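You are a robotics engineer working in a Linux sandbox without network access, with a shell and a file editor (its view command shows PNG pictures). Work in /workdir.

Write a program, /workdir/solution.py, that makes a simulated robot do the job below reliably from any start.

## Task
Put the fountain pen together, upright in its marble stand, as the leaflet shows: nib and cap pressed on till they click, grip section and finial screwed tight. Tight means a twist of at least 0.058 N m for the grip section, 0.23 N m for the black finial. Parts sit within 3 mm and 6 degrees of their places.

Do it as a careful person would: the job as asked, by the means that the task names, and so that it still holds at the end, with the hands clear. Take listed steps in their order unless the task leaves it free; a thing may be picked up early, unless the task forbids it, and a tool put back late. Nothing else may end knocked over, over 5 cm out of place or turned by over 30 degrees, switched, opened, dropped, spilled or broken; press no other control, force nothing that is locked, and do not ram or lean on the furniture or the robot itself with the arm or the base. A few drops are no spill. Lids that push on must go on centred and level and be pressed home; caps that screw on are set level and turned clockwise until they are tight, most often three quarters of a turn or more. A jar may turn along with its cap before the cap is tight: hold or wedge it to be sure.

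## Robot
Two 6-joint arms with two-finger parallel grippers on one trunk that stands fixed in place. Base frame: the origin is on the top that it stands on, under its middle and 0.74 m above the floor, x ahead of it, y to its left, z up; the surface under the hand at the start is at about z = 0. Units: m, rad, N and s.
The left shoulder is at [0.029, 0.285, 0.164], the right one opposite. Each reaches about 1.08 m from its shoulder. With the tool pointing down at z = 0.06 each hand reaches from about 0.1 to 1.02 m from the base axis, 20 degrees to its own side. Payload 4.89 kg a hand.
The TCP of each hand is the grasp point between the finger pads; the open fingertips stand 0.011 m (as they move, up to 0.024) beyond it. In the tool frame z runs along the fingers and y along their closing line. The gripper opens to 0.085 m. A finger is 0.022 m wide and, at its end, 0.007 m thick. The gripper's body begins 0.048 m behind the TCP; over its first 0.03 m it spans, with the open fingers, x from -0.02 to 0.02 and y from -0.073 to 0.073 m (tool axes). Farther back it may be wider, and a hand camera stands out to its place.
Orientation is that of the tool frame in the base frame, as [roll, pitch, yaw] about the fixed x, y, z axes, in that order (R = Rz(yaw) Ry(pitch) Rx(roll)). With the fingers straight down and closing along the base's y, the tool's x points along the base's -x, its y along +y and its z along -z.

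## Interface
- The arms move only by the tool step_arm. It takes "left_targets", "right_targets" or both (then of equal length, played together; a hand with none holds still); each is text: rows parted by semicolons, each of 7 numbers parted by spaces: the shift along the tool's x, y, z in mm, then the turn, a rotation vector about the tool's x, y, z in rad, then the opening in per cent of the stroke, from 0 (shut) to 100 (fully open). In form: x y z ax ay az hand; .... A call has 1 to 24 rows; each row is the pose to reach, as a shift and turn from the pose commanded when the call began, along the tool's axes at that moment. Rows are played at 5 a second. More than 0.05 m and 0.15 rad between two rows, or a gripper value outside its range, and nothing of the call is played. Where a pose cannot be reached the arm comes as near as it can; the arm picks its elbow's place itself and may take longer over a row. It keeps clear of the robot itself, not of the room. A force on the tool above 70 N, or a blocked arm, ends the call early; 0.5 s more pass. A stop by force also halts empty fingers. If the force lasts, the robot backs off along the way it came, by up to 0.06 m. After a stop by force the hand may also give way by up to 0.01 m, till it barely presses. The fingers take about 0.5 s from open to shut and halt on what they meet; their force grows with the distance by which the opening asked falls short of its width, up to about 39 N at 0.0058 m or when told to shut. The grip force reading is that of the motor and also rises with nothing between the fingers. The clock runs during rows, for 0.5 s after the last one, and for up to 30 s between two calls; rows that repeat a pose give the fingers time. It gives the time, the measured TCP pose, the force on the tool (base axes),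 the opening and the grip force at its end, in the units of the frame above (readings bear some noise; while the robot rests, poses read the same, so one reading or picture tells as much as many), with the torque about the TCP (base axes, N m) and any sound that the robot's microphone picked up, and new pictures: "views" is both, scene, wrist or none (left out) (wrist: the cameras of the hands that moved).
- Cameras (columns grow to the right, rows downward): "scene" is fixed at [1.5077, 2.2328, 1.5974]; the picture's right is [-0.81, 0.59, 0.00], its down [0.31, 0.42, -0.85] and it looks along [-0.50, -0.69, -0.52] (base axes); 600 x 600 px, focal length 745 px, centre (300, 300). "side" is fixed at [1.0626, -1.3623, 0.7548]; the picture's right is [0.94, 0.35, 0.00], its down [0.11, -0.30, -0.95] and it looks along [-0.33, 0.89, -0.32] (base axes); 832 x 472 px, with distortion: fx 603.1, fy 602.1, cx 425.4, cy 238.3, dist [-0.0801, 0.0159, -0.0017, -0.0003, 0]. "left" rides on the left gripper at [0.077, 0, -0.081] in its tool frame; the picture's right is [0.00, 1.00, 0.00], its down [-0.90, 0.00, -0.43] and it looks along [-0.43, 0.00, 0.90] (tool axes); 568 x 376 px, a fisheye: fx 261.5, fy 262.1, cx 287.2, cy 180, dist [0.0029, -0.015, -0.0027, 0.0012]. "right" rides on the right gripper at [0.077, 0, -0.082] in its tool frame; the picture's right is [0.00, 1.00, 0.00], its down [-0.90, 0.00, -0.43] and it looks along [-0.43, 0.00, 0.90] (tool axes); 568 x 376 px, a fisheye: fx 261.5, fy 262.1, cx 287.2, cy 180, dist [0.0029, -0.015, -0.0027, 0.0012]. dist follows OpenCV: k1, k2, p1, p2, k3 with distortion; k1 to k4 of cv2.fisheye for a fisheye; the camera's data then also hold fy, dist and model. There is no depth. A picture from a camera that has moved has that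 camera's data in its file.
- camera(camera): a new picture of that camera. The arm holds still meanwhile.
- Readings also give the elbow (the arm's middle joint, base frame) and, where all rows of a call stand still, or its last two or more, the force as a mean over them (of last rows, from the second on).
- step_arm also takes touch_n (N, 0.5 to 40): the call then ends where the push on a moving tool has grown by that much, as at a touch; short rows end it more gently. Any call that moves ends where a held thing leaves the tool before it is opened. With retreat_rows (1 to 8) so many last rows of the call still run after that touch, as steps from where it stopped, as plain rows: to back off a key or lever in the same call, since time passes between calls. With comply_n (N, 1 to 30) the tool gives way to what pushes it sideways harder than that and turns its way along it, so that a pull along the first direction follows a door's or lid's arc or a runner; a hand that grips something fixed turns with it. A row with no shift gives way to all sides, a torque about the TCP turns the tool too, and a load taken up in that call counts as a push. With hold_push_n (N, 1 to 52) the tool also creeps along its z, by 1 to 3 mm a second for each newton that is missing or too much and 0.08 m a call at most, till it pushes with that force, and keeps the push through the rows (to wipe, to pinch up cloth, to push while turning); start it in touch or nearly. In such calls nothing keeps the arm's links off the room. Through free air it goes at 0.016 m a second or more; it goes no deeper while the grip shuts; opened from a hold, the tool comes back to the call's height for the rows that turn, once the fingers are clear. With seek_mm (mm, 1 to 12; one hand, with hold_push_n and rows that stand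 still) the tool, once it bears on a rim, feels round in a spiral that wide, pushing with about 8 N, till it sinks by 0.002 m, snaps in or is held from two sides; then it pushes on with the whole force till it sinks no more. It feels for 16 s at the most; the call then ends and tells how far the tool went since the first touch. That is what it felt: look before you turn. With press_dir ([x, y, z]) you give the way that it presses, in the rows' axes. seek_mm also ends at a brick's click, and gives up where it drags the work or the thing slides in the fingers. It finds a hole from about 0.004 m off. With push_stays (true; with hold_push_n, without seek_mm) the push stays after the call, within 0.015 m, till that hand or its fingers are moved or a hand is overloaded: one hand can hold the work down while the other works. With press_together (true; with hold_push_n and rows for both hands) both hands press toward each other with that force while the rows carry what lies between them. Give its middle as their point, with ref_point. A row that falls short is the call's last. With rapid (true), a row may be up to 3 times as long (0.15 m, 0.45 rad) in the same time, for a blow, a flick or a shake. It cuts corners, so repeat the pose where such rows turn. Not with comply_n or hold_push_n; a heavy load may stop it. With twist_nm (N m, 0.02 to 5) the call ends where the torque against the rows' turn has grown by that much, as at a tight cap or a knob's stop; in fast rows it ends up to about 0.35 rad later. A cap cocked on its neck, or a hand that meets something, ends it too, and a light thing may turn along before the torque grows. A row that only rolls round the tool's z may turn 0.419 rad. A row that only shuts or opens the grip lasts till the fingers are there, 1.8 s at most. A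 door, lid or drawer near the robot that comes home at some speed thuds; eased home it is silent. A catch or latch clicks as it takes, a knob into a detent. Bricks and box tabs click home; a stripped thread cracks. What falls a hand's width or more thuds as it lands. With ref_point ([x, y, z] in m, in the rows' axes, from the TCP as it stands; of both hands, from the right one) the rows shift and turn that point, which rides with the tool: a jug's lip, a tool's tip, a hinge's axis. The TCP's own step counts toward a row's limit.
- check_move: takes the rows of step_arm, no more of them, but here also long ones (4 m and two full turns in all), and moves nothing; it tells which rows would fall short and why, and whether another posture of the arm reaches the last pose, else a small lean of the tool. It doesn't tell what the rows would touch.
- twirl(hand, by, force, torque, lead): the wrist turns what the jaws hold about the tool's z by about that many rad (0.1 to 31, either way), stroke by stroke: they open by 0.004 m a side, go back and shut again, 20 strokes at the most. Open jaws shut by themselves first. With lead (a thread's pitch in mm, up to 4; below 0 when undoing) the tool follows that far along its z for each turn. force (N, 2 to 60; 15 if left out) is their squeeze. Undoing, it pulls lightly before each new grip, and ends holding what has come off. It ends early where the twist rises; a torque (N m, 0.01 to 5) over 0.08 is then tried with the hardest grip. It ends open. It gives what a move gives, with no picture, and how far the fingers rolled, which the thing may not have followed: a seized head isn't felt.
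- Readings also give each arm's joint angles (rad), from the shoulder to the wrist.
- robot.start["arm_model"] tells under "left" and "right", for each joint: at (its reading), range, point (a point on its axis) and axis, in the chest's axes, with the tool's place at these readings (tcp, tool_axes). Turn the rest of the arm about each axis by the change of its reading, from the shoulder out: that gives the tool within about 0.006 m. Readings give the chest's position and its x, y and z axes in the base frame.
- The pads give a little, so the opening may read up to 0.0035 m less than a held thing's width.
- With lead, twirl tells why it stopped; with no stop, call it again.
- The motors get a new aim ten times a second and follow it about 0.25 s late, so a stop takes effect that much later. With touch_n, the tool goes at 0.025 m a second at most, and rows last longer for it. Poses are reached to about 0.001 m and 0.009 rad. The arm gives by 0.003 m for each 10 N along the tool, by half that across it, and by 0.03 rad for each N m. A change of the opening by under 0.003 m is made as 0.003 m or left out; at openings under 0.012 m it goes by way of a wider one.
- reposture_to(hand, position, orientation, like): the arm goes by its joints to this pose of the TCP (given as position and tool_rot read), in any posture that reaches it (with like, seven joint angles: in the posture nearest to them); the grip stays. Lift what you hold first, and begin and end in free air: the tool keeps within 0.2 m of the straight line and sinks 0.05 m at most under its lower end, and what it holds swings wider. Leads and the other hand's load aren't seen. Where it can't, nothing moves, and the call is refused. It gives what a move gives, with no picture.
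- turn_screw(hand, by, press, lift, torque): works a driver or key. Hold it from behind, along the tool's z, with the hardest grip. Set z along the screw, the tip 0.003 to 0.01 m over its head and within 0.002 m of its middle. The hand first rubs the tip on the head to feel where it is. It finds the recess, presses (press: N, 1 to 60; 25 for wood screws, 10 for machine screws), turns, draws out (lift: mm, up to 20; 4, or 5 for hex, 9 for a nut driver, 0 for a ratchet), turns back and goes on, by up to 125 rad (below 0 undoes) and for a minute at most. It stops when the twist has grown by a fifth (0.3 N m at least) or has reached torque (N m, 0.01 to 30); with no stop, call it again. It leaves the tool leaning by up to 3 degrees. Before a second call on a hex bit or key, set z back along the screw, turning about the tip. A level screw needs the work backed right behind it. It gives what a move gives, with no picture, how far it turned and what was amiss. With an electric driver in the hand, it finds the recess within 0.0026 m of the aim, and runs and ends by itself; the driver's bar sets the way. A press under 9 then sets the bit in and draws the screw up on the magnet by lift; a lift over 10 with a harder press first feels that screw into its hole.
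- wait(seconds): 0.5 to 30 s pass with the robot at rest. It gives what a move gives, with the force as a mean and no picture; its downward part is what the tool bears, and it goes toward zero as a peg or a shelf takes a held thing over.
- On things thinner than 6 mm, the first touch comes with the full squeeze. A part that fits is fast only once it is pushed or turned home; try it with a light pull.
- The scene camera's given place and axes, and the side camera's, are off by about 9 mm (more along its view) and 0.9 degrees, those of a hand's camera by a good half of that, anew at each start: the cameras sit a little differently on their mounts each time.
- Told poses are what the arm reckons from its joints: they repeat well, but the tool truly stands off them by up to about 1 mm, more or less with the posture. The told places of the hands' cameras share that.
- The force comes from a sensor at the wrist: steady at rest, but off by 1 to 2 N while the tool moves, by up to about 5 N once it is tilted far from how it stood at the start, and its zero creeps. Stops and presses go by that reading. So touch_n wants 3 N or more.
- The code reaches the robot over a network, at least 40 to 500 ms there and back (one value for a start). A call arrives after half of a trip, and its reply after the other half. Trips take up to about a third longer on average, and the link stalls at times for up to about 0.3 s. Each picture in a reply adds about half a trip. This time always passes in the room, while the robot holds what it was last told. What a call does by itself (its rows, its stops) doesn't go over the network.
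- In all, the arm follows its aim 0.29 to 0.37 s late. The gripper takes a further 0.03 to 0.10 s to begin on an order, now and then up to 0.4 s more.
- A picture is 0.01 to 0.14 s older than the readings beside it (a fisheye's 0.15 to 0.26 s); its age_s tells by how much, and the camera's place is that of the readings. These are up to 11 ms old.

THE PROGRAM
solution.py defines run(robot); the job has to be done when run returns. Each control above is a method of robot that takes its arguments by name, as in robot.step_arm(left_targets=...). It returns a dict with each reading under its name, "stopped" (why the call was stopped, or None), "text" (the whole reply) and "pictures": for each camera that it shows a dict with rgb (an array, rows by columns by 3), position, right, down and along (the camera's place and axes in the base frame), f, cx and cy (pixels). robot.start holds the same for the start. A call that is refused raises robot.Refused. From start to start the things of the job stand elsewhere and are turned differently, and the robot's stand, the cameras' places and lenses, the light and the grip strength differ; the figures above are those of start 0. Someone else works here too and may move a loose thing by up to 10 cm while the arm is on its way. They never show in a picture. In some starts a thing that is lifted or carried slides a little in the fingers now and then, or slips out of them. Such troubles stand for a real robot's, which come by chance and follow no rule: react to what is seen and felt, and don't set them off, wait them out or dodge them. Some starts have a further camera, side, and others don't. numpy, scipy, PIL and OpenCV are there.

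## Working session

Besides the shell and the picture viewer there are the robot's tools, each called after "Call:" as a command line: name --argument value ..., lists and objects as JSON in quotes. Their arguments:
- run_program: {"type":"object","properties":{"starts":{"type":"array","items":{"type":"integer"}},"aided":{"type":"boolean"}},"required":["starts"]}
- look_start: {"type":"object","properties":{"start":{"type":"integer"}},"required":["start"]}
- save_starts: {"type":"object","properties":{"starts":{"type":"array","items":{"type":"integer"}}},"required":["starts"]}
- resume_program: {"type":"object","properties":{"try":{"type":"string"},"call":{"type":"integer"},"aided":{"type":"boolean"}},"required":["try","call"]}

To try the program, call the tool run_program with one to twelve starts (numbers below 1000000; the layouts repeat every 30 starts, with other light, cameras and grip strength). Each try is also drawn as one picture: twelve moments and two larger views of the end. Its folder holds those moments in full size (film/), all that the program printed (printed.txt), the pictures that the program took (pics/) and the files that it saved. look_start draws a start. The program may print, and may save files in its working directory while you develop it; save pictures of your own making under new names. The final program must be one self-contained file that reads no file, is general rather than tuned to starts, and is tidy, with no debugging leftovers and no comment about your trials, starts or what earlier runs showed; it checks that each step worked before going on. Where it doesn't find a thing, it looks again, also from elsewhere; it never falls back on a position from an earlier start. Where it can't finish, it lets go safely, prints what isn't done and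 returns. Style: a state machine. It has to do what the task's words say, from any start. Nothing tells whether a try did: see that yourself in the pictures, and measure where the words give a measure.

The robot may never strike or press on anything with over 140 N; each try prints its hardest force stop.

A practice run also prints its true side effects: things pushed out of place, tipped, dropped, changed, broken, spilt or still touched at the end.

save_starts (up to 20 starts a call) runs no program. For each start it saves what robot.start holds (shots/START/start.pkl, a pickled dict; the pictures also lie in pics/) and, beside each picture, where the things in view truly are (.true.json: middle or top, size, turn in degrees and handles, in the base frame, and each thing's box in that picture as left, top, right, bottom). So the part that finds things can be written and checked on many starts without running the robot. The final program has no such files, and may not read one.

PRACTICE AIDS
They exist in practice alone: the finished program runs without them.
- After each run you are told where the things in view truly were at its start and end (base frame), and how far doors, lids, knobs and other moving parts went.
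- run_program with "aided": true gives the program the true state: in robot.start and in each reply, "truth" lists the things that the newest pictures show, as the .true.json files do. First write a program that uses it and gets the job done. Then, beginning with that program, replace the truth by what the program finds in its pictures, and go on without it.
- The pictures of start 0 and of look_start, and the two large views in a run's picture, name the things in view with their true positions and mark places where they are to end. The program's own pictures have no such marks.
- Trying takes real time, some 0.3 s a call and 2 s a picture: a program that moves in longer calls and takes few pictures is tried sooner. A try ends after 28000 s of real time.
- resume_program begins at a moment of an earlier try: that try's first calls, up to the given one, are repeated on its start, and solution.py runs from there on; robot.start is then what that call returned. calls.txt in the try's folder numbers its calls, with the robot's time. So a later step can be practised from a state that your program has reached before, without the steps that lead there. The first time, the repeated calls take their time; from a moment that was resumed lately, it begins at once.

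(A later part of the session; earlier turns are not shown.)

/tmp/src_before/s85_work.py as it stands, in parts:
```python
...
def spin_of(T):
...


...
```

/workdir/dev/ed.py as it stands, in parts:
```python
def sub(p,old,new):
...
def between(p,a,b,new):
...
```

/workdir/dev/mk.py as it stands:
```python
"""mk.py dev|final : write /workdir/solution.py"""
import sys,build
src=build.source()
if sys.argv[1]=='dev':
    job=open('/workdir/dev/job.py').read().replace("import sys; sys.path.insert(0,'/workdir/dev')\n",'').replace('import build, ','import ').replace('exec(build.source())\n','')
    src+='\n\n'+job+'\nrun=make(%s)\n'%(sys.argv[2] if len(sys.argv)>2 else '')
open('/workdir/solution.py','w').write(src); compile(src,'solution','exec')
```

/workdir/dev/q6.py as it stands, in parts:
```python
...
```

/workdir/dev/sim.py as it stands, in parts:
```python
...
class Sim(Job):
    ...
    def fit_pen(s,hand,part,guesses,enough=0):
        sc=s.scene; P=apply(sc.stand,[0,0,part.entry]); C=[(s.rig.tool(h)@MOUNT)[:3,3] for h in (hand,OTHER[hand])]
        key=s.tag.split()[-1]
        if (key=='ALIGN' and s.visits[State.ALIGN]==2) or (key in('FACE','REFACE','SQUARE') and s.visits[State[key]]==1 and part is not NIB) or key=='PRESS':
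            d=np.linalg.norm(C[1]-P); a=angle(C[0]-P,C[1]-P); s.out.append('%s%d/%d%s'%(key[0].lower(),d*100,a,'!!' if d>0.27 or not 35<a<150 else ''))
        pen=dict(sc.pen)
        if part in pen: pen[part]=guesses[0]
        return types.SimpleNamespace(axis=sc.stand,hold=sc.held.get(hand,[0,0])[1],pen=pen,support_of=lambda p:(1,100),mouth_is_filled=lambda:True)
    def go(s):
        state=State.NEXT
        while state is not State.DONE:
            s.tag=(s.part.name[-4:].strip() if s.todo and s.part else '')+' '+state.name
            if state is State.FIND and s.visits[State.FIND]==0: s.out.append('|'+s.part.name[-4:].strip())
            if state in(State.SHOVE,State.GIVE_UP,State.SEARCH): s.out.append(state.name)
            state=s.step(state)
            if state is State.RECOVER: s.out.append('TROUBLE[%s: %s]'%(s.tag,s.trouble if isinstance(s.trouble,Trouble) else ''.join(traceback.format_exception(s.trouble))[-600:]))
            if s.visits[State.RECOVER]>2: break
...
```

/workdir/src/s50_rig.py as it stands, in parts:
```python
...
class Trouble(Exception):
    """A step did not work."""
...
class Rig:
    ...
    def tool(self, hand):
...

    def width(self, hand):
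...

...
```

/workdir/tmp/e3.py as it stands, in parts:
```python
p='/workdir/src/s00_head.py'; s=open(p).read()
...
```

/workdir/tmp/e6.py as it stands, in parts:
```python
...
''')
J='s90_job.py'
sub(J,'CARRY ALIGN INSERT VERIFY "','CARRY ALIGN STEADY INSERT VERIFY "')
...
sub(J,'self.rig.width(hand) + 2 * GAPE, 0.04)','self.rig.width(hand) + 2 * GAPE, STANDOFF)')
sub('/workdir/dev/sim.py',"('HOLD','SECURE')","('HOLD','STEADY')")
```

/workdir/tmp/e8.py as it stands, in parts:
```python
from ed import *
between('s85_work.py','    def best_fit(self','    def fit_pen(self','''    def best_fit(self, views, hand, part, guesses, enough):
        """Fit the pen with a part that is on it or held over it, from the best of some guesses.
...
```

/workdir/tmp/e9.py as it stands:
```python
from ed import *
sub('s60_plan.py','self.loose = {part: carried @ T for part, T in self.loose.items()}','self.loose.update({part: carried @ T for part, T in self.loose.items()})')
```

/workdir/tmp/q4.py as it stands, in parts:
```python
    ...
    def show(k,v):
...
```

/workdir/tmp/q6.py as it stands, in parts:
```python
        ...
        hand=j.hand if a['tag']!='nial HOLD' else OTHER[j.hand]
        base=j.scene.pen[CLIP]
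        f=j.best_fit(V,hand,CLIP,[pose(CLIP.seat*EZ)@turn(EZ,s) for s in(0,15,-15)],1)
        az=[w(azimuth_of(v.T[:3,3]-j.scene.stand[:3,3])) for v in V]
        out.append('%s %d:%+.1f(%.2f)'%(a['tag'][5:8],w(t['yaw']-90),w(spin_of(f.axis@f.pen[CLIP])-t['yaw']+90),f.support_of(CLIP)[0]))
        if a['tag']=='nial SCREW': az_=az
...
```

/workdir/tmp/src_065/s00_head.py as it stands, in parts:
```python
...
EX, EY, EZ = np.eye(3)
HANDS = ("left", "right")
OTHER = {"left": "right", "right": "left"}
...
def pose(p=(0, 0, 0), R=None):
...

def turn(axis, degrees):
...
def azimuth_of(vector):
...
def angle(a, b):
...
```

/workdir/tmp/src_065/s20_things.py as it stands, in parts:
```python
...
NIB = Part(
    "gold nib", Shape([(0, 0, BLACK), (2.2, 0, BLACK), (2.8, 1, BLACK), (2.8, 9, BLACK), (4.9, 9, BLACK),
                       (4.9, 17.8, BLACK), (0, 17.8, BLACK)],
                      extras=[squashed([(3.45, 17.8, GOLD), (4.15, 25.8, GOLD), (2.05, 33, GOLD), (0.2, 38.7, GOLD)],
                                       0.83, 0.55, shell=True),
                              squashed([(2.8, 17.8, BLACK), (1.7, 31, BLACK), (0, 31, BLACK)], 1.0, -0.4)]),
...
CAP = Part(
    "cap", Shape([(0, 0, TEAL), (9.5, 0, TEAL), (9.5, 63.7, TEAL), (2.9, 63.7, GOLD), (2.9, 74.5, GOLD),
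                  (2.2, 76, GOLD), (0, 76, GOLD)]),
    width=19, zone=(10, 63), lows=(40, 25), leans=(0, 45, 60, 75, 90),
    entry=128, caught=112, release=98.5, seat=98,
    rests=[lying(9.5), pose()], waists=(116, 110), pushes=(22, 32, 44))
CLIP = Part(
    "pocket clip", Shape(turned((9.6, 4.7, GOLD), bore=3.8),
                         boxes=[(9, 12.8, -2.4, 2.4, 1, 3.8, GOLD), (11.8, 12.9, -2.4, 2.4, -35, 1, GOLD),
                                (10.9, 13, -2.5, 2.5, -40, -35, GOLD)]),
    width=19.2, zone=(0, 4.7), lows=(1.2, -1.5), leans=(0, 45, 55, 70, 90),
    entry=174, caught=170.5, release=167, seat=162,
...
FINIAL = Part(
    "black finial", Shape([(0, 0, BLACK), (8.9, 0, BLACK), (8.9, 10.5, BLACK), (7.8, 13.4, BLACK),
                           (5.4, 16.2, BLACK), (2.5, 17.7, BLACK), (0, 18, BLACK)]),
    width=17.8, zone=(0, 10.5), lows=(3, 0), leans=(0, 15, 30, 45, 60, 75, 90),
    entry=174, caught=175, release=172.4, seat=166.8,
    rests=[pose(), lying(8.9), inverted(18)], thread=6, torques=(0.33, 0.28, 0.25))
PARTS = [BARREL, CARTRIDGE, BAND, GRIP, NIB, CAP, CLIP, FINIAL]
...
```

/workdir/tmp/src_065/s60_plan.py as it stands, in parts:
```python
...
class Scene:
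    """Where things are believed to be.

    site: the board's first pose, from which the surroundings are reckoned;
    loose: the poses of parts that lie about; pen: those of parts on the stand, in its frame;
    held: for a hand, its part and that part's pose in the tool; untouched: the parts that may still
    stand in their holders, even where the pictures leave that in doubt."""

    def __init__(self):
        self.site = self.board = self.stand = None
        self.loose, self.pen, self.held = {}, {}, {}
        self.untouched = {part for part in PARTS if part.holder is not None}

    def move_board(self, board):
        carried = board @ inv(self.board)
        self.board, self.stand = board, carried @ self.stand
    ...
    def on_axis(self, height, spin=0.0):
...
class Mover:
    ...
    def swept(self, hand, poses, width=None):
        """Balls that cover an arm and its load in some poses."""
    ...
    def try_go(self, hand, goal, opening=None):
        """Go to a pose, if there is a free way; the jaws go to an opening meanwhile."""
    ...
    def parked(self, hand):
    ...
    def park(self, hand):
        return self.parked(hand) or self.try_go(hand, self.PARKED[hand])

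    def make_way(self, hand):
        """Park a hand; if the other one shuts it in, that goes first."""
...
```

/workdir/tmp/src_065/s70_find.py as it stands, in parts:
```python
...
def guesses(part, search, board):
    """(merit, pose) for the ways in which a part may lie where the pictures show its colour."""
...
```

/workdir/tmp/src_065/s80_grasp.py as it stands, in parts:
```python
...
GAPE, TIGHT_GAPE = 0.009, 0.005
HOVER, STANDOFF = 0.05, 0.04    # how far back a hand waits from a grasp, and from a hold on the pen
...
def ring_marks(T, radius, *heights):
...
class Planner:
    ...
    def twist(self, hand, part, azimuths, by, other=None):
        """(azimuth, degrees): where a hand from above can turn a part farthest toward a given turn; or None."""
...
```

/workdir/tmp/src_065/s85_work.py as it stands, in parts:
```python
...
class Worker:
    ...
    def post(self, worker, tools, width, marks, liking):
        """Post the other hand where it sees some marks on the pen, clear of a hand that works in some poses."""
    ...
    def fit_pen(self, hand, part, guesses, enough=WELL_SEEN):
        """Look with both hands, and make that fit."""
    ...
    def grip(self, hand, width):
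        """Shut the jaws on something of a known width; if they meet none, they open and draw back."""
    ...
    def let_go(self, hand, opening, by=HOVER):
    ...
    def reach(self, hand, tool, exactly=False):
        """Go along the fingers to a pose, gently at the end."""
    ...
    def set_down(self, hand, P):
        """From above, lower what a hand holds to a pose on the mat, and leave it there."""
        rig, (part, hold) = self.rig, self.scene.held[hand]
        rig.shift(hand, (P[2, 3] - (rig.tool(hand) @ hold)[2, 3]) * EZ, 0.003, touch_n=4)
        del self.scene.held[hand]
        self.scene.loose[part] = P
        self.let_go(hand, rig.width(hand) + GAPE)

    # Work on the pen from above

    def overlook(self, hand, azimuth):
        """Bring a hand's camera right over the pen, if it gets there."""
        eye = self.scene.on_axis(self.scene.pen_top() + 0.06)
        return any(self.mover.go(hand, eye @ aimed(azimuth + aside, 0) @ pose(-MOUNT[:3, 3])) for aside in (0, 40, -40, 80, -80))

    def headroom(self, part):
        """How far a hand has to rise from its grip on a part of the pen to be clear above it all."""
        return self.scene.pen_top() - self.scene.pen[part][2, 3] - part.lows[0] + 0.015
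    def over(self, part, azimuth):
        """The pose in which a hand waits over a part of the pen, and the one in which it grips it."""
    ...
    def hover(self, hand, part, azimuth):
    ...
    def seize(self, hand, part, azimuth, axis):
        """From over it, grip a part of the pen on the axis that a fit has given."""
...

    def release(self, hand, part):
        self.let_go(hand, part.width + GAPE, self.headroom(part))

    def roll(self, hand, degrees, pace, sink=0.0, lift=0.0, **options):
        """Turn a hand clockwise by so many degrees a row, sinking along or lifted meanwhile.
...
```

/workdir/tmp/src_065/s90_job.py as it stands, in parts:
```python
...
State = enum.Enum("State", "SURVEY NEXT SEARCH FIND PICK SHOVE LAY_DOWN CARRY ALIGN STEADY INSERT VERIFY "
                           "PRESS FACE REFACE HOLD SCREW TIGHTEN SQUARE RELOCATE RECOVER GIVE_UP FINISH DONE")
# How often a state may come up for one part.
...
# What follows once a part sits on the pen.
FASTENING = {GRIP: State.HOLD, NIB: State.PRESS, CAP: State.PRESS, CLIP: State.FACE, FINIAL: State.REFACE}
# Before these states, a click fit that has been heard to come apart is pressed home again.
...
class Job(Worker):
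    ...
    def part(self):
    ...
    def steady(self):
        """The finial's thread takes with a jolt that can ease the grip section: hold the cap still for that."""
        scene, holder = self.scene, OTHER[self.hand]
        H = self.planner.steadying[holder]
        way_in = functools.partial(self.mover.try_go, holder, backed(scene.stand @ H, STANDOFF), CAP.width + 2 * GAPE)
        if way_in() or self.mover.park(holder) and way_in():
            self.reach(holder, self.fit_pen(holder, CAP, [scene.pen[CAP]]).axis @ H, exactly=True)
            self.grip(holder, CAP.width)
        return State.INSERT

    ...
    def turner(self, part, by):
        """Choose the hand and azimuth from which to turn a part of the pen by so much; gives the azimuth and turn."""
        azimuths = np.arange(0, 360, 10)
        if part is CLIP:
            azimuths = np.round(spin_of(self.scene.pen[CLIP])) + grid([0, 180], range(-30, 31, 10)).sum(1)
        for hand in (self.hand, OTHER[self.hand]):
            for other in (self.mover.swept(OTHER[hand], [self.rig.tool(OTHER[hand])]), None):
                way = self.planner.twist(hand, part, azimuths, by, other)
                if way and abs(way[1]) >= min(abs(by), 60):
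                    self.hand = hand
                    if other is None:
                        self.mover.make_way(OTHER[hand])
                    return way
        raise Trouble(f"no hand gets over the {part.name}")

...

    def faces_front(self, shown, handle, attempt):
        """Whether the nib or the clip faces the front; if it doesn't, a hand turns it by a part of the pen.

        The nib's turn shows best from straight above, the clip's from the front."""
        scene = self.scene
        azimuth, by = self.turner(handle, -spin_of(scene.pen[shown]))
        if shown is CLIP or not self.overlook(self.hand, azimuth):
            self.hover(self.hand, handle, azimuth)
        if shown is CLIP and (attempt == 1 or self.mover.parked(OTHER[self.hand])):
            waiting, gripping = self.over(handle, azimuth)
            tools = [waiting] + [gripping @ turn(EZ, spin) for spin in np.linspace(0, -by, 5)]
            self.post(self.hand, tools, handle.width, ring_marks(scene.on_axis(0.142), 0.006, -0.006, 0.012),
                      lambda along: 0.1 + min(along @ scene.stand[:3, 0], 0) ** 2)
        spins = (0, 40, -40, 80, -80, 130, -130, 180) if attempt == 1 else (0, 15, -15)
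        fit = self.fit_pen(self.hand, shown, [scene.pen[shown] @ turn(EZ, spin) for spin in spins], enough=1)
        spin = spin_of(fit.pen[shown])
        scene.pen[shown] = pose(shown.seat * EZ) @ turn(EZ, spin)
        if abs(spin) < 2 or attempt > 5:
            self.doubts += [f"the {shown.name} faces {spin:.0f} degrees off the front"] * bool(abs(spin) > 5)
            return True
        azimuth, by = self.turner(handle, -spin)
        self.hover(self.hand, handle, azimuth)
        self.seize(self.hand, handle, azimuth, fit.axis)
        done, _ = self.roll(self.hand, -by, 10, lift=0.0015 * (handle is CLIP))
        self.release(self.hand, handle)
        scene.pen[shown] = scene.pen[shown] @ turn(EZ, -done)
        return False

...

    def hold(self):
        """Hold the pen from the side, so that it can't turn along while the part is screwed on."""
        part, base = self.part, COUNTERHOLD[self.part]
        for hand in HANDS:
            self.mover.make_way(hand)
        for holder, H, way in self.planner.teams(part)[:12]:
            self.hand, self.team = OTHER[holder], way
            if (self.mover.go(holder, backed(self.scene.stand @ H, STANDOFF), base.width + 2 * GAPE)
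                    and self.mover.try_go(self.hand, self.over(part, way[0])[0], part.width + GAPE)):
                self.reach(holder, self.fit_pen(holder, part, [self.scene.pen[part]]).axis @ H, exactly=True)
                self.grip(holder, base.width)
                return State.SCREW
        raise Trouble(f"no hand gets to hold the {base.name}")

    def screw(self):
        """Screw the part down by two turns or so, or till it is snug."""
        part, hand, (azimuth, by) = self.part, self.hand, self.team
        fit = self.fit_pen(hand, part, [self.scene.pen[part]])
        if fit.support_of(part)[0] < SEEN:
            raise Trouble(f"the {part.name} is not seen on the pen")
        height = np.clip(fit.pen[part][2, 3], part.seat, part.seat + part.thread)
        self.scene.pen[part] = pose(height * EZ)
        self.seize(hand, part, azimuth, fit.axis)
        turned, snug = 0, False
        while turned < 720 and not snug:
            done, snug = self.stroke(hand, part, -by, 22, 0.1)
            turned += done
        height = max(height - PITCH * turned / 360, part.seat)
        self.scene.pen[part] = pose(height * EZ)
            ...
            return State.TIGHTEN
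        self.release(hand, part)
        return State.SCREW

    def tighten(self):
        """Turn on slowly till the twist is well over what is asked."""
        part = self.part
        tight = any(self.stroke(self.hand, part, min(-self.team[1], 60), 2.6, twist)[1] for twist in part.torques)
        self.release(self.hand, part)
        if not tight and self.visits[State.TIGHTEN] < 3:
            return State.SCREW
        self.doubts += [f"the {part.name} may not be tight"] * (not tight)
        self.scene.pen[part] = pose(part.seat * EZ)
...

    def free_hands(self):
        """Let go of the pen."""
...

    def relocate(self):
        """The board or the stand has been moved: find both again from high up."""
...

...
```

```bash
cd /workdir/dev; sed -i "s/base=j.scene.pen\[CLIP\]/base=0/; s/out.append('%s %d:%+.1f(%.2f)'%(a\['tag'\]\[5:8\],/out.append('%s%s %d:%+.1f(%.2f)'%(a['tag'][5:8],'' if a['tag'][5:8] in('SCR','HOL') else '[%d %d]'%tuple(az),/" ../tmp/q6.py; ls ../runs | grep 056 | tr '\n' ' '; echo; (python ../tmp/q6.py $(ls ../runs | grep 056 | head -6) > ../tmp/o1.txt 2>&1 &  python ../tmp/q6.py $(ls ../runs | grep 056 | tail -6) > ../tmp/o2.txt 2>&1; wait); cat ../tmp/o1.txt ../tmp/o2.txt
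```

```text
056_start61 056_start62 056_start66 056_start67 056_start68 056_start69 056_start71 056_start72 056_start76 056_start78 056_start84 056_start88 
056_start61 az 22 -147 REF[154 1] 0:+1.1(0.89) HOL 0:+1.8(0.93) SCR 0:+1.4(0.84) SCR 0:+0.7(0.83) SCR -1:+0.2(0.86) SQU[2 -147] -4:-0.3(0.83) SQU[2 -147] 1:-1.1(0.84)
056_start62 az 152 -62 REF[150 -16] 0:-0.3(0.88) HOL 0:-3.6(0.72) SCR -2:-4.9(0.66) SCR -3:-3.6(0.68) SCR -4:-4.0(0.79) SQU[151 -17] -13:+0.3(0.83) SQU[151 -16] 0:-0.1(0.88)
056_start66 az -132 -23 REF[2 -149] 0:-0.1(0.93) HOL 0:-1.1(0.91) SCR 0:-0.6(0.82) SCR 1:-1.3(0.82) SCR 1:-1.3(0.85) SQU[157 1] 1:-1.2(0.85)
056_start67 az 159 -24 REF[151 1] -1:-0.2(0.77) HOL -1:-1.2(0.93) SCR -1:-1.5(0.81) SCR -1:-0.7(0.86) SCR -1:-0.8(0.85) SQU[159 1] -19:+0.6(0.87) SQU[159 1] 0:-0.5(0.83)
056_start68 az 164 -23 REF[160 2] -2:+0.3(0.86) HOL -2:-0.1(0.93) SCR -1:-0.4(0.86) SCR 0:-0.7(0.82) SCR 0:-0.4(0.85) SQU[162 1] 0:+0.1(0.87)
056_start69 az 148 -64 REF[147 -16] 6:-0.7(0.91) REF[146 -16] 1:-0.5(0.87) HOL 1:-2.7(0.79) SCR 1:+0.5(0.75) SCR 0:+2.2(0.70) SCR 0:+2.3(0.78) SQU[147 -17] -3:-0.1(0.90) SQU[148 -16] 0:+0.4(0.92)
056_start71 az 18 -156 REF[150 -58] 0:-1.9(0.89) REF[151 -58] 2:-2.7(0.90) HOL 2:-0.5(0.87) SCR 2:+1.0(0.85) SCR 2:+0.4(0.83) SCR 1:+0.5(0.85) SQU[0 -156] -2:-1.6(0.83) SQU[0 -155] 1:-0.5(0.87)
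056_start72 az 163 -23 REF[165 3] -1:+0.5(0.78) HOL -1:-0.5(0.94) SCR -1:-0.7(0.86) SCR 0:-1.2(0.84) SCR 0:-0.8(0.88) SQU[164 3] 0:+1.2(0.90)
056_start76 az 162 -20 REF[60 -147] -1:+3.8(0.89) REF[60 -148] -4:+6.3(0.88) REF[60 -147] -6:+7.0(0.86) HOL -6:+0.9(0.90) SCR -5:-0.7(0.78) SCR -5:+0.3(0.79) SCR -5:+0.5(0.84) SQU[161 -1] -5:-0.9(0.83) SQU[160 -1] 0:+1.2(0.86)
056_start78 az 153 -58 REF[150 -15] 0:+0.3(0.88) HOL 0:-2.2(0.80) SCR 0:-3.4(0.74) SCR 0:-4.8(0.77) SCR 0:-3.8(0.84) SQU[151 -14] -13:-0.0(0.90) SQU[150 -14] 0:-0.5(0.90)
056_start84 az 151 -61 REF[17 -148] 1:+0.1(0.91) HOL 1:-2.7(0.74) SCR 1:-5.0(0.71) SCR 1:-4.0(0.69) SCR 0:-2.9(0.75) SQU[149 -18] -2:-0.5(0.89) SQU[140 -19] 0:-0.5(0.88)
056_start88 az 18 -153 REF[171 -45] -4:+0.2(0.92) REF[151 -47] 2:-1.1(0.93) HOL 2:-0.5(0.91) SCR 0:+0.3(0.89) SCR -1:+0.2(0.84) SCR -2:+1.4(0.84) SQU[0 -151] -9:-0.2(0.87) SQU[0 -152] 1:-0.8(0.85)
```

```bash
cd /workdir/dev; cat > ../tmp/e7.py <<'E'
from ed import *
sub('s60_plan.py','''    held: for a hand, its part and that part's pose in the tool; untouched: the parts that may still
    stand in their holders, even where the pictures leave that in doubt."""
''','''    held: for a hand, its part and that part's pose in the tool; keeper: the hand that keeps the pen from
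    turning; untouched: the parts that may still stand in their holders, even where the pictures leave that in doubt."""
''')
sub('s60_plan.py','''        self.site = self.board = self.stand = None
''','''        self.site = self.board = self.stand = self.keeper = None
''')
sub('s60_plan.py','''        return self.parked(hand) or self.try_go(hand, self.PARKED[hand])
''','''        return self.parked(hand) or (hand != self.scene.keeper and self.try_go(hand, self.PARKED[hand]))
''')
sub('s85_work.py','''    # Work on the pen from above
''','''    def keep_still(self, hand, H, base, top):
        """From its standoff, grip a part of the pen from the side; H is that pose from the pen's axis."""
        self.reach(hand, self.fit_pen(hand, top, [self.scene.pen[top]]).axis @ H, exactly=True)
        self.grip(hand, base.width)
        self.scene.keeper = hand

    def free_hands(self):
        """Let go of the pen."""
        self.scene.keeper = None
        for hand in HANDS:
            if hand not in self.scene.held and self.rig.opening[hand] == 0:
                self.let_go(hand, self.rig.width(hand) + 2 * GAPE, STANDOFF)

    # Work on the pen from above
''')
between('s90_job.py','    def free_hands(self):','    def relocate(self):','')
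sub('s90_job.py','FINIAL: State.REFACE}','FINIAL: State.HOLD}')
sub('s90_job.py','"PRESS FACE REFACE HOLD SCREW TIGHTEN','"PRESS FACE HOLD SCREW REFACE TIGHTEN')
sub('s90_job.py','''            self.reach(holder, self.fit_pen(holder, CAP, [scene.pen[CAP]]).axis @ H, exactly=True)
            self.grip(holder, CAP.width)
''','''            self.keep_still(holder, H, CAP, CAP)
''')
sub('s90_job.py','''                self.reach(holder, self.fit_pen(holder, part, [self.scene.pen[part]]).axis @ H, exactly=True)
                self.grip(holder, base.width)
''','''                self.keep_still(holder, H, base, part)
''')
between('s90_job.py','        for hand in (self.hand, OTHER[self.hand]):\n            for other in','        raise Trouble(f"no hand gets over','''        choices = list(itertools.product((self.hand, OTHER[self.hand]), (False, True)))
        for hand, alone in choices[:1] if self.scene.keeper else choices:
            other = None if alone else self.mover.swept(OTHER[hand], [self.rig.tool(OTHER[hand])])
            way = self.planner.twist(hand, part, azimuths, by, other)
            if way and abs(way[1]) >= min(abs(by), 60):
                self.hand = hand
                if alone:
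                    self.mover.make_way(OTHER[hand])
                return way
''')
between('s90_job.py','    def faces_front(self','    def hold(self):','''    def show(self, shown, handle, attempt):
        """Bring the hands to where the turn of the nib or the clip shows best: right above the one, in front of the other."""
        rig, scene, keeper = self.rig, self.scene, self.scene.keeper
        marks = ring_marks(scene.on_axis(0.142), 0.006, -0.006, 0.012)

        def frontal(along):
            return 0.1 + min(along @ scene.stand[:3, 0], 0) ** 2

        if keeper:
            if angle(rig.tool(keeper)[:3, 2], -scene.stand[:3, 0]) > 35:
                self.post(keeper, [rig.tool(keeper)], CAP.width, marks, frontal)
            return
        azimuth, by = self.turner(handle, -spin_of(scene.pen[shown]))
        if shown is CLIP or not self.overlook(self.hand, azimuth):
            self.hover(self.hand, handle, azimuth)
        if shown is CLIP and (attempt == 1 or self.mover.parked(OTHER[self.hand])):
            waiting, gripping = self.over(handle, azimuth)
            tools = [waiting] + [gripping @ turn(EZ, spin) for spin in np.linspace(0, -by, 5)]
            self.post(self.hand, tools, handle.width, marks, frontal)

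    def faces_front(self, shown, handle, attempt):
        """Whether the nib or the clip faces the front; if it doesn't, a hand turns it by a part of the pen."""
        scene = self.scene
        self.show(shown, handle, attempt)
        spins = (0, 40, -40, 80, -80, 130, -130, 180) if attempt == 1 else (0, 15, -15)
        fit = self.fit_pen(self.hand, shown, [scene.pen[shown] @ turn(EZ, spin) for spin in spins], enough=1)
        spin = spin_of(fit.pen[shown])
        scene.pen[shown] = pose(shown.seat * EZ) @ turn(EZ, spin)
        if abs(spin) < 1.2 + 0.4 * attempt or attempt > 5:
            self.doubts += [f"the {shown.name} faces {spin:.0f} degrees off the front"] * bool(abs(spin) > 5)
            return True
        azimuth, by = self.turner(handle, -spin)
        self.hover(self.hand, handle, azimuth)
        self.seize(self.hand, handle, azimuth, self.fit_pen(self.hand, handle, [scene.pen[handle]]).axis)
        done, _ = self.roll(self.hand, -by, 10, lift=0.0015 * (handle is CLIP))
        self.release(self.hand, handle)
        scene.pen[shown] = scene.pen[shown] @ turn(EZ, -done)
        return False

    def face(self):
        """Turn the nib or the clip toward the front."""
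        return State.NEXT if self.faces_front(self.part, self.part, self.visits[State.FACE]) else State.FACE

''')
sub('s90_job.py','''        self.release(hand, part)
        return State.SCREW

''','''        self.release(hand, part)
        return State.REFACE if part is FINIAL and height > part.seat + 0.003 else State.SCREW

    def reface(self):
        """The thread's jolt or the holding fingers may have swung the clip round: turn that back while it is loose."""
        if not self.faces_front(CLIP, CLIP, self.visits[State.REFACE]):
            return State.REFACE
        self.hover(self.hand, FINIAL, self.team[0])
        return State.SCREW

''')
E
PYTHONPATH=. python ../tmp/e7.py; grep -n "def press" -A18 ../src/s90_job.py
```

```text
298:    def press(self):
299-        """Press the nib or the cap on, harder each time, till it clicks; through the part on top, if that is another."""
300-        part, rig = self.part, self.rig
301-        fitted = CAP if CAP in self.scene.pen else NIB
302-        azimuth, _ = self.turner(part, 0)
303-        self.hover(self.hand, part, azimuth)
304-        self.seize(self.hand, part, azimuth, self.fit_pen(self.hand, part, [self.scene.pen[part]]).axis)
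305-        for force in fitted.pushes:
306-            rig.rows(self.hand, [pose()] * 8, hold_push_n=force)
307-            if rig.heard == "snap":
308-                break
309-        rig.rows(self.hand, [pose()] * 5, hold_push_n=2)
310-        self.release(self.hand, part)
311-        if rig.heard != "snap" and self.visits[State.PRESS] < 4:
312-            return State.PRESS
313-        self.doubts += [f"the {fitted.name} did not click"] * (rig.heard != "snap")
314-        self.scene.pen[part][2, 3] = part.seat
315-        return State.FACE if part.front else State.SQUARE if part is FINIAL else State.NEXT
316-
```

```bash
cd /workdir/dev; cat > ../tmp/e8.py <<'E'
from ed import *
sub('s85_work.py','''    def release(self, hand, part):
''','''    def take_hold(self, hand, part, azimuth):
        """Come over a part of the pen, look at it and grip it."""
        self.hover(hand, part, azimuth)
        self.seize(hand, part, azimuth, self.fit_pen(hand, part, [self.scene.pen[part]]).axis)

    def release(self, hand, part):
''')
sub('s90_job.py','''        self.hover(self.hand, part, azimuth)
        self.seize(self.hand, part, azimuth, self.fit_pen(self.hand, part, [self.scene.pen[part]]).axis)
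''','''        self.take_hold(self.hand, part, azimuth)
''')
sub('s90_job.py','''        self.hover(self.hand, handle, azimuth)
        self.seize(self.hand, handle, azimuth, self.fit_pen(self.hand, handle, [scene.pen[handle]]).axis)
''','''        self.take_hold(self.hand, handle, azimuth)
''')
sub('/workdir/dev/sim.py','''        if part in pen: pen[part]=guesses[0]
''','''        if part in pen: pen[part]=guesses[0]
        if key in('REFACE','SQUARE') and enough==1:
            v=s.visits[State[key]]; s.out.append('%s[%d %d]'%(key[:2],*[azimuth_of(c-P) for c in C])); pen[part]=pose(part.seat*EZ)@turn(EZ,{1:25,2:-25}.get(v,0))
''')
sub('/workdir/dev/sim.py',"(key in('FACE','REFACE','SQUARE') and s.visits[State[key]]==1 and part is not NIB) or key=='PRESS'","(key=='FACE' and s.visits[State[key]]==1 and part is not NIB)")
sub('/workdir/dev/sim.py',"        state=State.NEXT\n","        state=State.NEXT\n        if os.environ.get('LAST'):\n            s.todo=[CLIP,FINIAL]; s.scene.untouched=set()\n            for p in PARTS[:-1]: s.scene.pen[p]=pose(p.seat*EZ); del s.scene.loose[p]\n")
E
PYTHONPATH=. python ../tmp/e8.py; LAST=1 bash runsim.sh 0 "$(seq 0 14)" "$(seq 15 29)"
```

```text
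0 |nial L0 a11/97 H119/90/110 H119/90/110 RE[0 -60] RE[0 -60] RE[0 -60] SQ[150 -14] SQ[150 -14] SQ[150 -14] rows 1334 7s
1 |nial R0 a11/55 H-156/82/116 H-156/82/116 RE[-149 23] RE[-179 23] RE[-149 23] SQ[-150 0] SQ[-149 0] SQ[-149 0] rows 1095 4s
2 |nial L0 a11/63 UNREACH:nial STEADY [-0.07  0.43  1.79  1.99  0.3   0.62] H119/90/110 H-120/90/110 RE[-15 59] RE[-15 59] RE[-15 59] SQ[-149 15] SQ[-149 15] SQ[-149 15] rows 1327 8s
3 |nial L~ R0 a11/91 H-162/90/116 H-162/90/116 RE[-149 17] RE[-179 17] RE[-149 17] SQ[-150 0] SQ[-150 0] SQ[-150 0] rows 1226 8s
4 |nial L0 a11/93 H156/78/116 H156/78/116 RE[-139 -24] RE[149 -24] RE[179 -24] SQ[149 0] SQ[149 0] SQ[149 0] rows 1123 4s
5 |nial R0 a11/100 H-162/90/116 H-162/90/116 RE[-160 17] RE[-179 17] RE[-149 17] SQ[-159 0] SQ[-159 0] SQ[-159 0] rows 1004 4s
6 |nial L0 a11/93 H156/78/116 H156/78/116 RE[-139 -24] RE[149 -24] RE[179 -24] SQ[149 0] SQ[149 0] SQ[149 0] rows 1101 4s
7 |nial L0 a11/56 H162/90/116 H162/90/116 RE[160 -17] RE[149 -17] RE[179 -17] SQ[160 0] SQ[160 0] SQ[160 0] rows 1002 7s
8 |nial L0 a11/97 H156/82/116 H156/82/116 RE[160 -24] RE[149 -24] RE[179 -24] SQ[159 0] SQ[159 0] SQ[159 0] rows 1022 3s
9 |nial L0 a11/100 H119/90/110 H119/90/110 RE[0 -60] RE[0 -60] RE[0 -60] SQ[150 -14] SQ[150 -14] SQ[150 -14] rows 1359 7s
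10 |nial L0 a11/98 UNREACH:nial STEADY [-0.01  0.06  2.8   3.04  0.3  -2.06] H162/90/116 H162/90/116 RE[149 -17] RE[149 -17] RE[179 -17] SQ[150 0] SQ[150 0] SQ[150 0] rows 1131 15s
11 |nial R0 a11/95 H-162/90/116 H-162/90/116 RE[-160 17] RE[-179 17] RE[-149 17] SQ[-159 0] SQ[-159 0] SQ[-159 0] rows 1032 4s
12 |nial R~ L0 a11/88 H162/90/116 H162/90/116 RE[160 -17] RE[149 -17] RE[179 -17] SQ[160 0] SQ[160 0] SQ[160 0] rows 1265 12s
13 |nial R~ L0 a11/100 H156/82/116 H156/82/116 RE[160 -24] RE[149 -24] RE[179 -24] SQ[159 0] SQ[159 0] SQ[159 0] rows 1198 6s
14 |nial R0 a11/88 H-120/90/110 H-120/90/110 RE[-15 59] RE[-15 59] RE[-15 59] SQ[-149 15] SQ[-149 15] SQ[-149 15] rows 1291 10s
15 |nial L0 a11/97 H156/82/116 H156/82/116 RE[160 -24] RE[149 -24] RE[179 -24] SQ[159 0] SQ[159 0] SQ[159 0] rows 1022 3s
16 |nial R~ L0 a11/95 H162/90/116 H162/90/116 RE[160 -17] RE[149 -17] RE[179 -17] SQ[160 0] SQ[160 0] SQ[160 0] rows 1179 7s
17 |nial R0 a11/92 H-162/90/116 H-162/90/116 RE[-160 17] RE[-179 17] RE[-149 17] SQ[-159 0] SQ[-159 0] SQ[-159 0] rows 1010 4s
18 |nial L0 a11/97 H119/90/110 H119/90/110 RE[0 -60] RE[0 -60] RE[0 -60] SQ[150 -14] SQ[150 -14] SQ[150 -14] rows 1378 7s
19 |nial R0 a11/88 H-162/90/116 H-162/90/116 RE[-160 17] RE[-179 17] RE[-149 17] SQ[-159 0] SQ[-159 0] SQ[-159 0] rows 1069 5s
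20 |nial R0 a11/94 H-162/90/116 H-162/90/116 RE[-160 17] RE[-179 17] RE[-149 17] SQ[-159 0] SQ[-159 0] SQ[-159 0] rows 1033 4s
21 |nial L0 a11/92 H119/90/110 H-120/90/110 RE[-15 59] RE[-15 59] RE[-15 59] SQ[-149 15] SQ[-149 15] SQ[-149 15] rows 1313 6s
22 |nial L0 a11/92 H119/90/110 H-120/90/110 RE[-15 59] RE[-15 59] RE[-15 59] SQ[-149 15] SQ[-149 15] SQ[-149 15] rows 1314 7s
23 |nial R0 a11/100 H-120/90/110 H-120/90/110 RE[-15 59] RE[-15 59] RE[-15 59] SQ[-149 15] SQ[-149 15] SQ[-149 15] rows 1290 6s
24 |nial R0 a11/54 H-120/90/110 H119/90/110 RE[0 -60] RE[0 -60] RE[0 -60] SQ[150 -14] SQ[150 -14] SQ[150 -14] rows 1383 10s
25 |nial L0 a11/98 H162/90/116 H162/90/116 RE[149 -17] RE[149 -17] RE[179 -17] SQ[150 0] SQ[150 0] SQ[150 0] rows 1134 10s
26 |nial L~ L0 a11/97 H162/90/116 H162/90/116 RE[149 -17] RE[149 -17] RE[179 -17] SQ[150 0] SQ[150 0] SQ[150 0] rows 1213 11s
27 |nial R0 a11/88 H-162/90/116 H-162/90/116 RE[-149 17] RE[-179 17] RE[-149 17] SQ[-150 0] SQ[-150 0] SQ[-150 0] rows 1082 5s
28 |nial R0 a11/97 H-162/90/116 H-162/90/116 RE[-149 17] RE[-179 17] RE[-149 17] SQ[-150 0] SQ[-150 0] SQ[-150 0] rows 1032 5s
29 |nial L0 a11/97 H156/82/116 H156/82/116 RE[160 -24] RE[149 -24] RE[179 -24] SQ[159 0] SQ[159 0] SQ[159 0] rows 1040 3s
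```

```bash
cd /workdir/dev; cp -r ../src ../tmp/src_066; python mk.py dev
```

```text
(no output)
```

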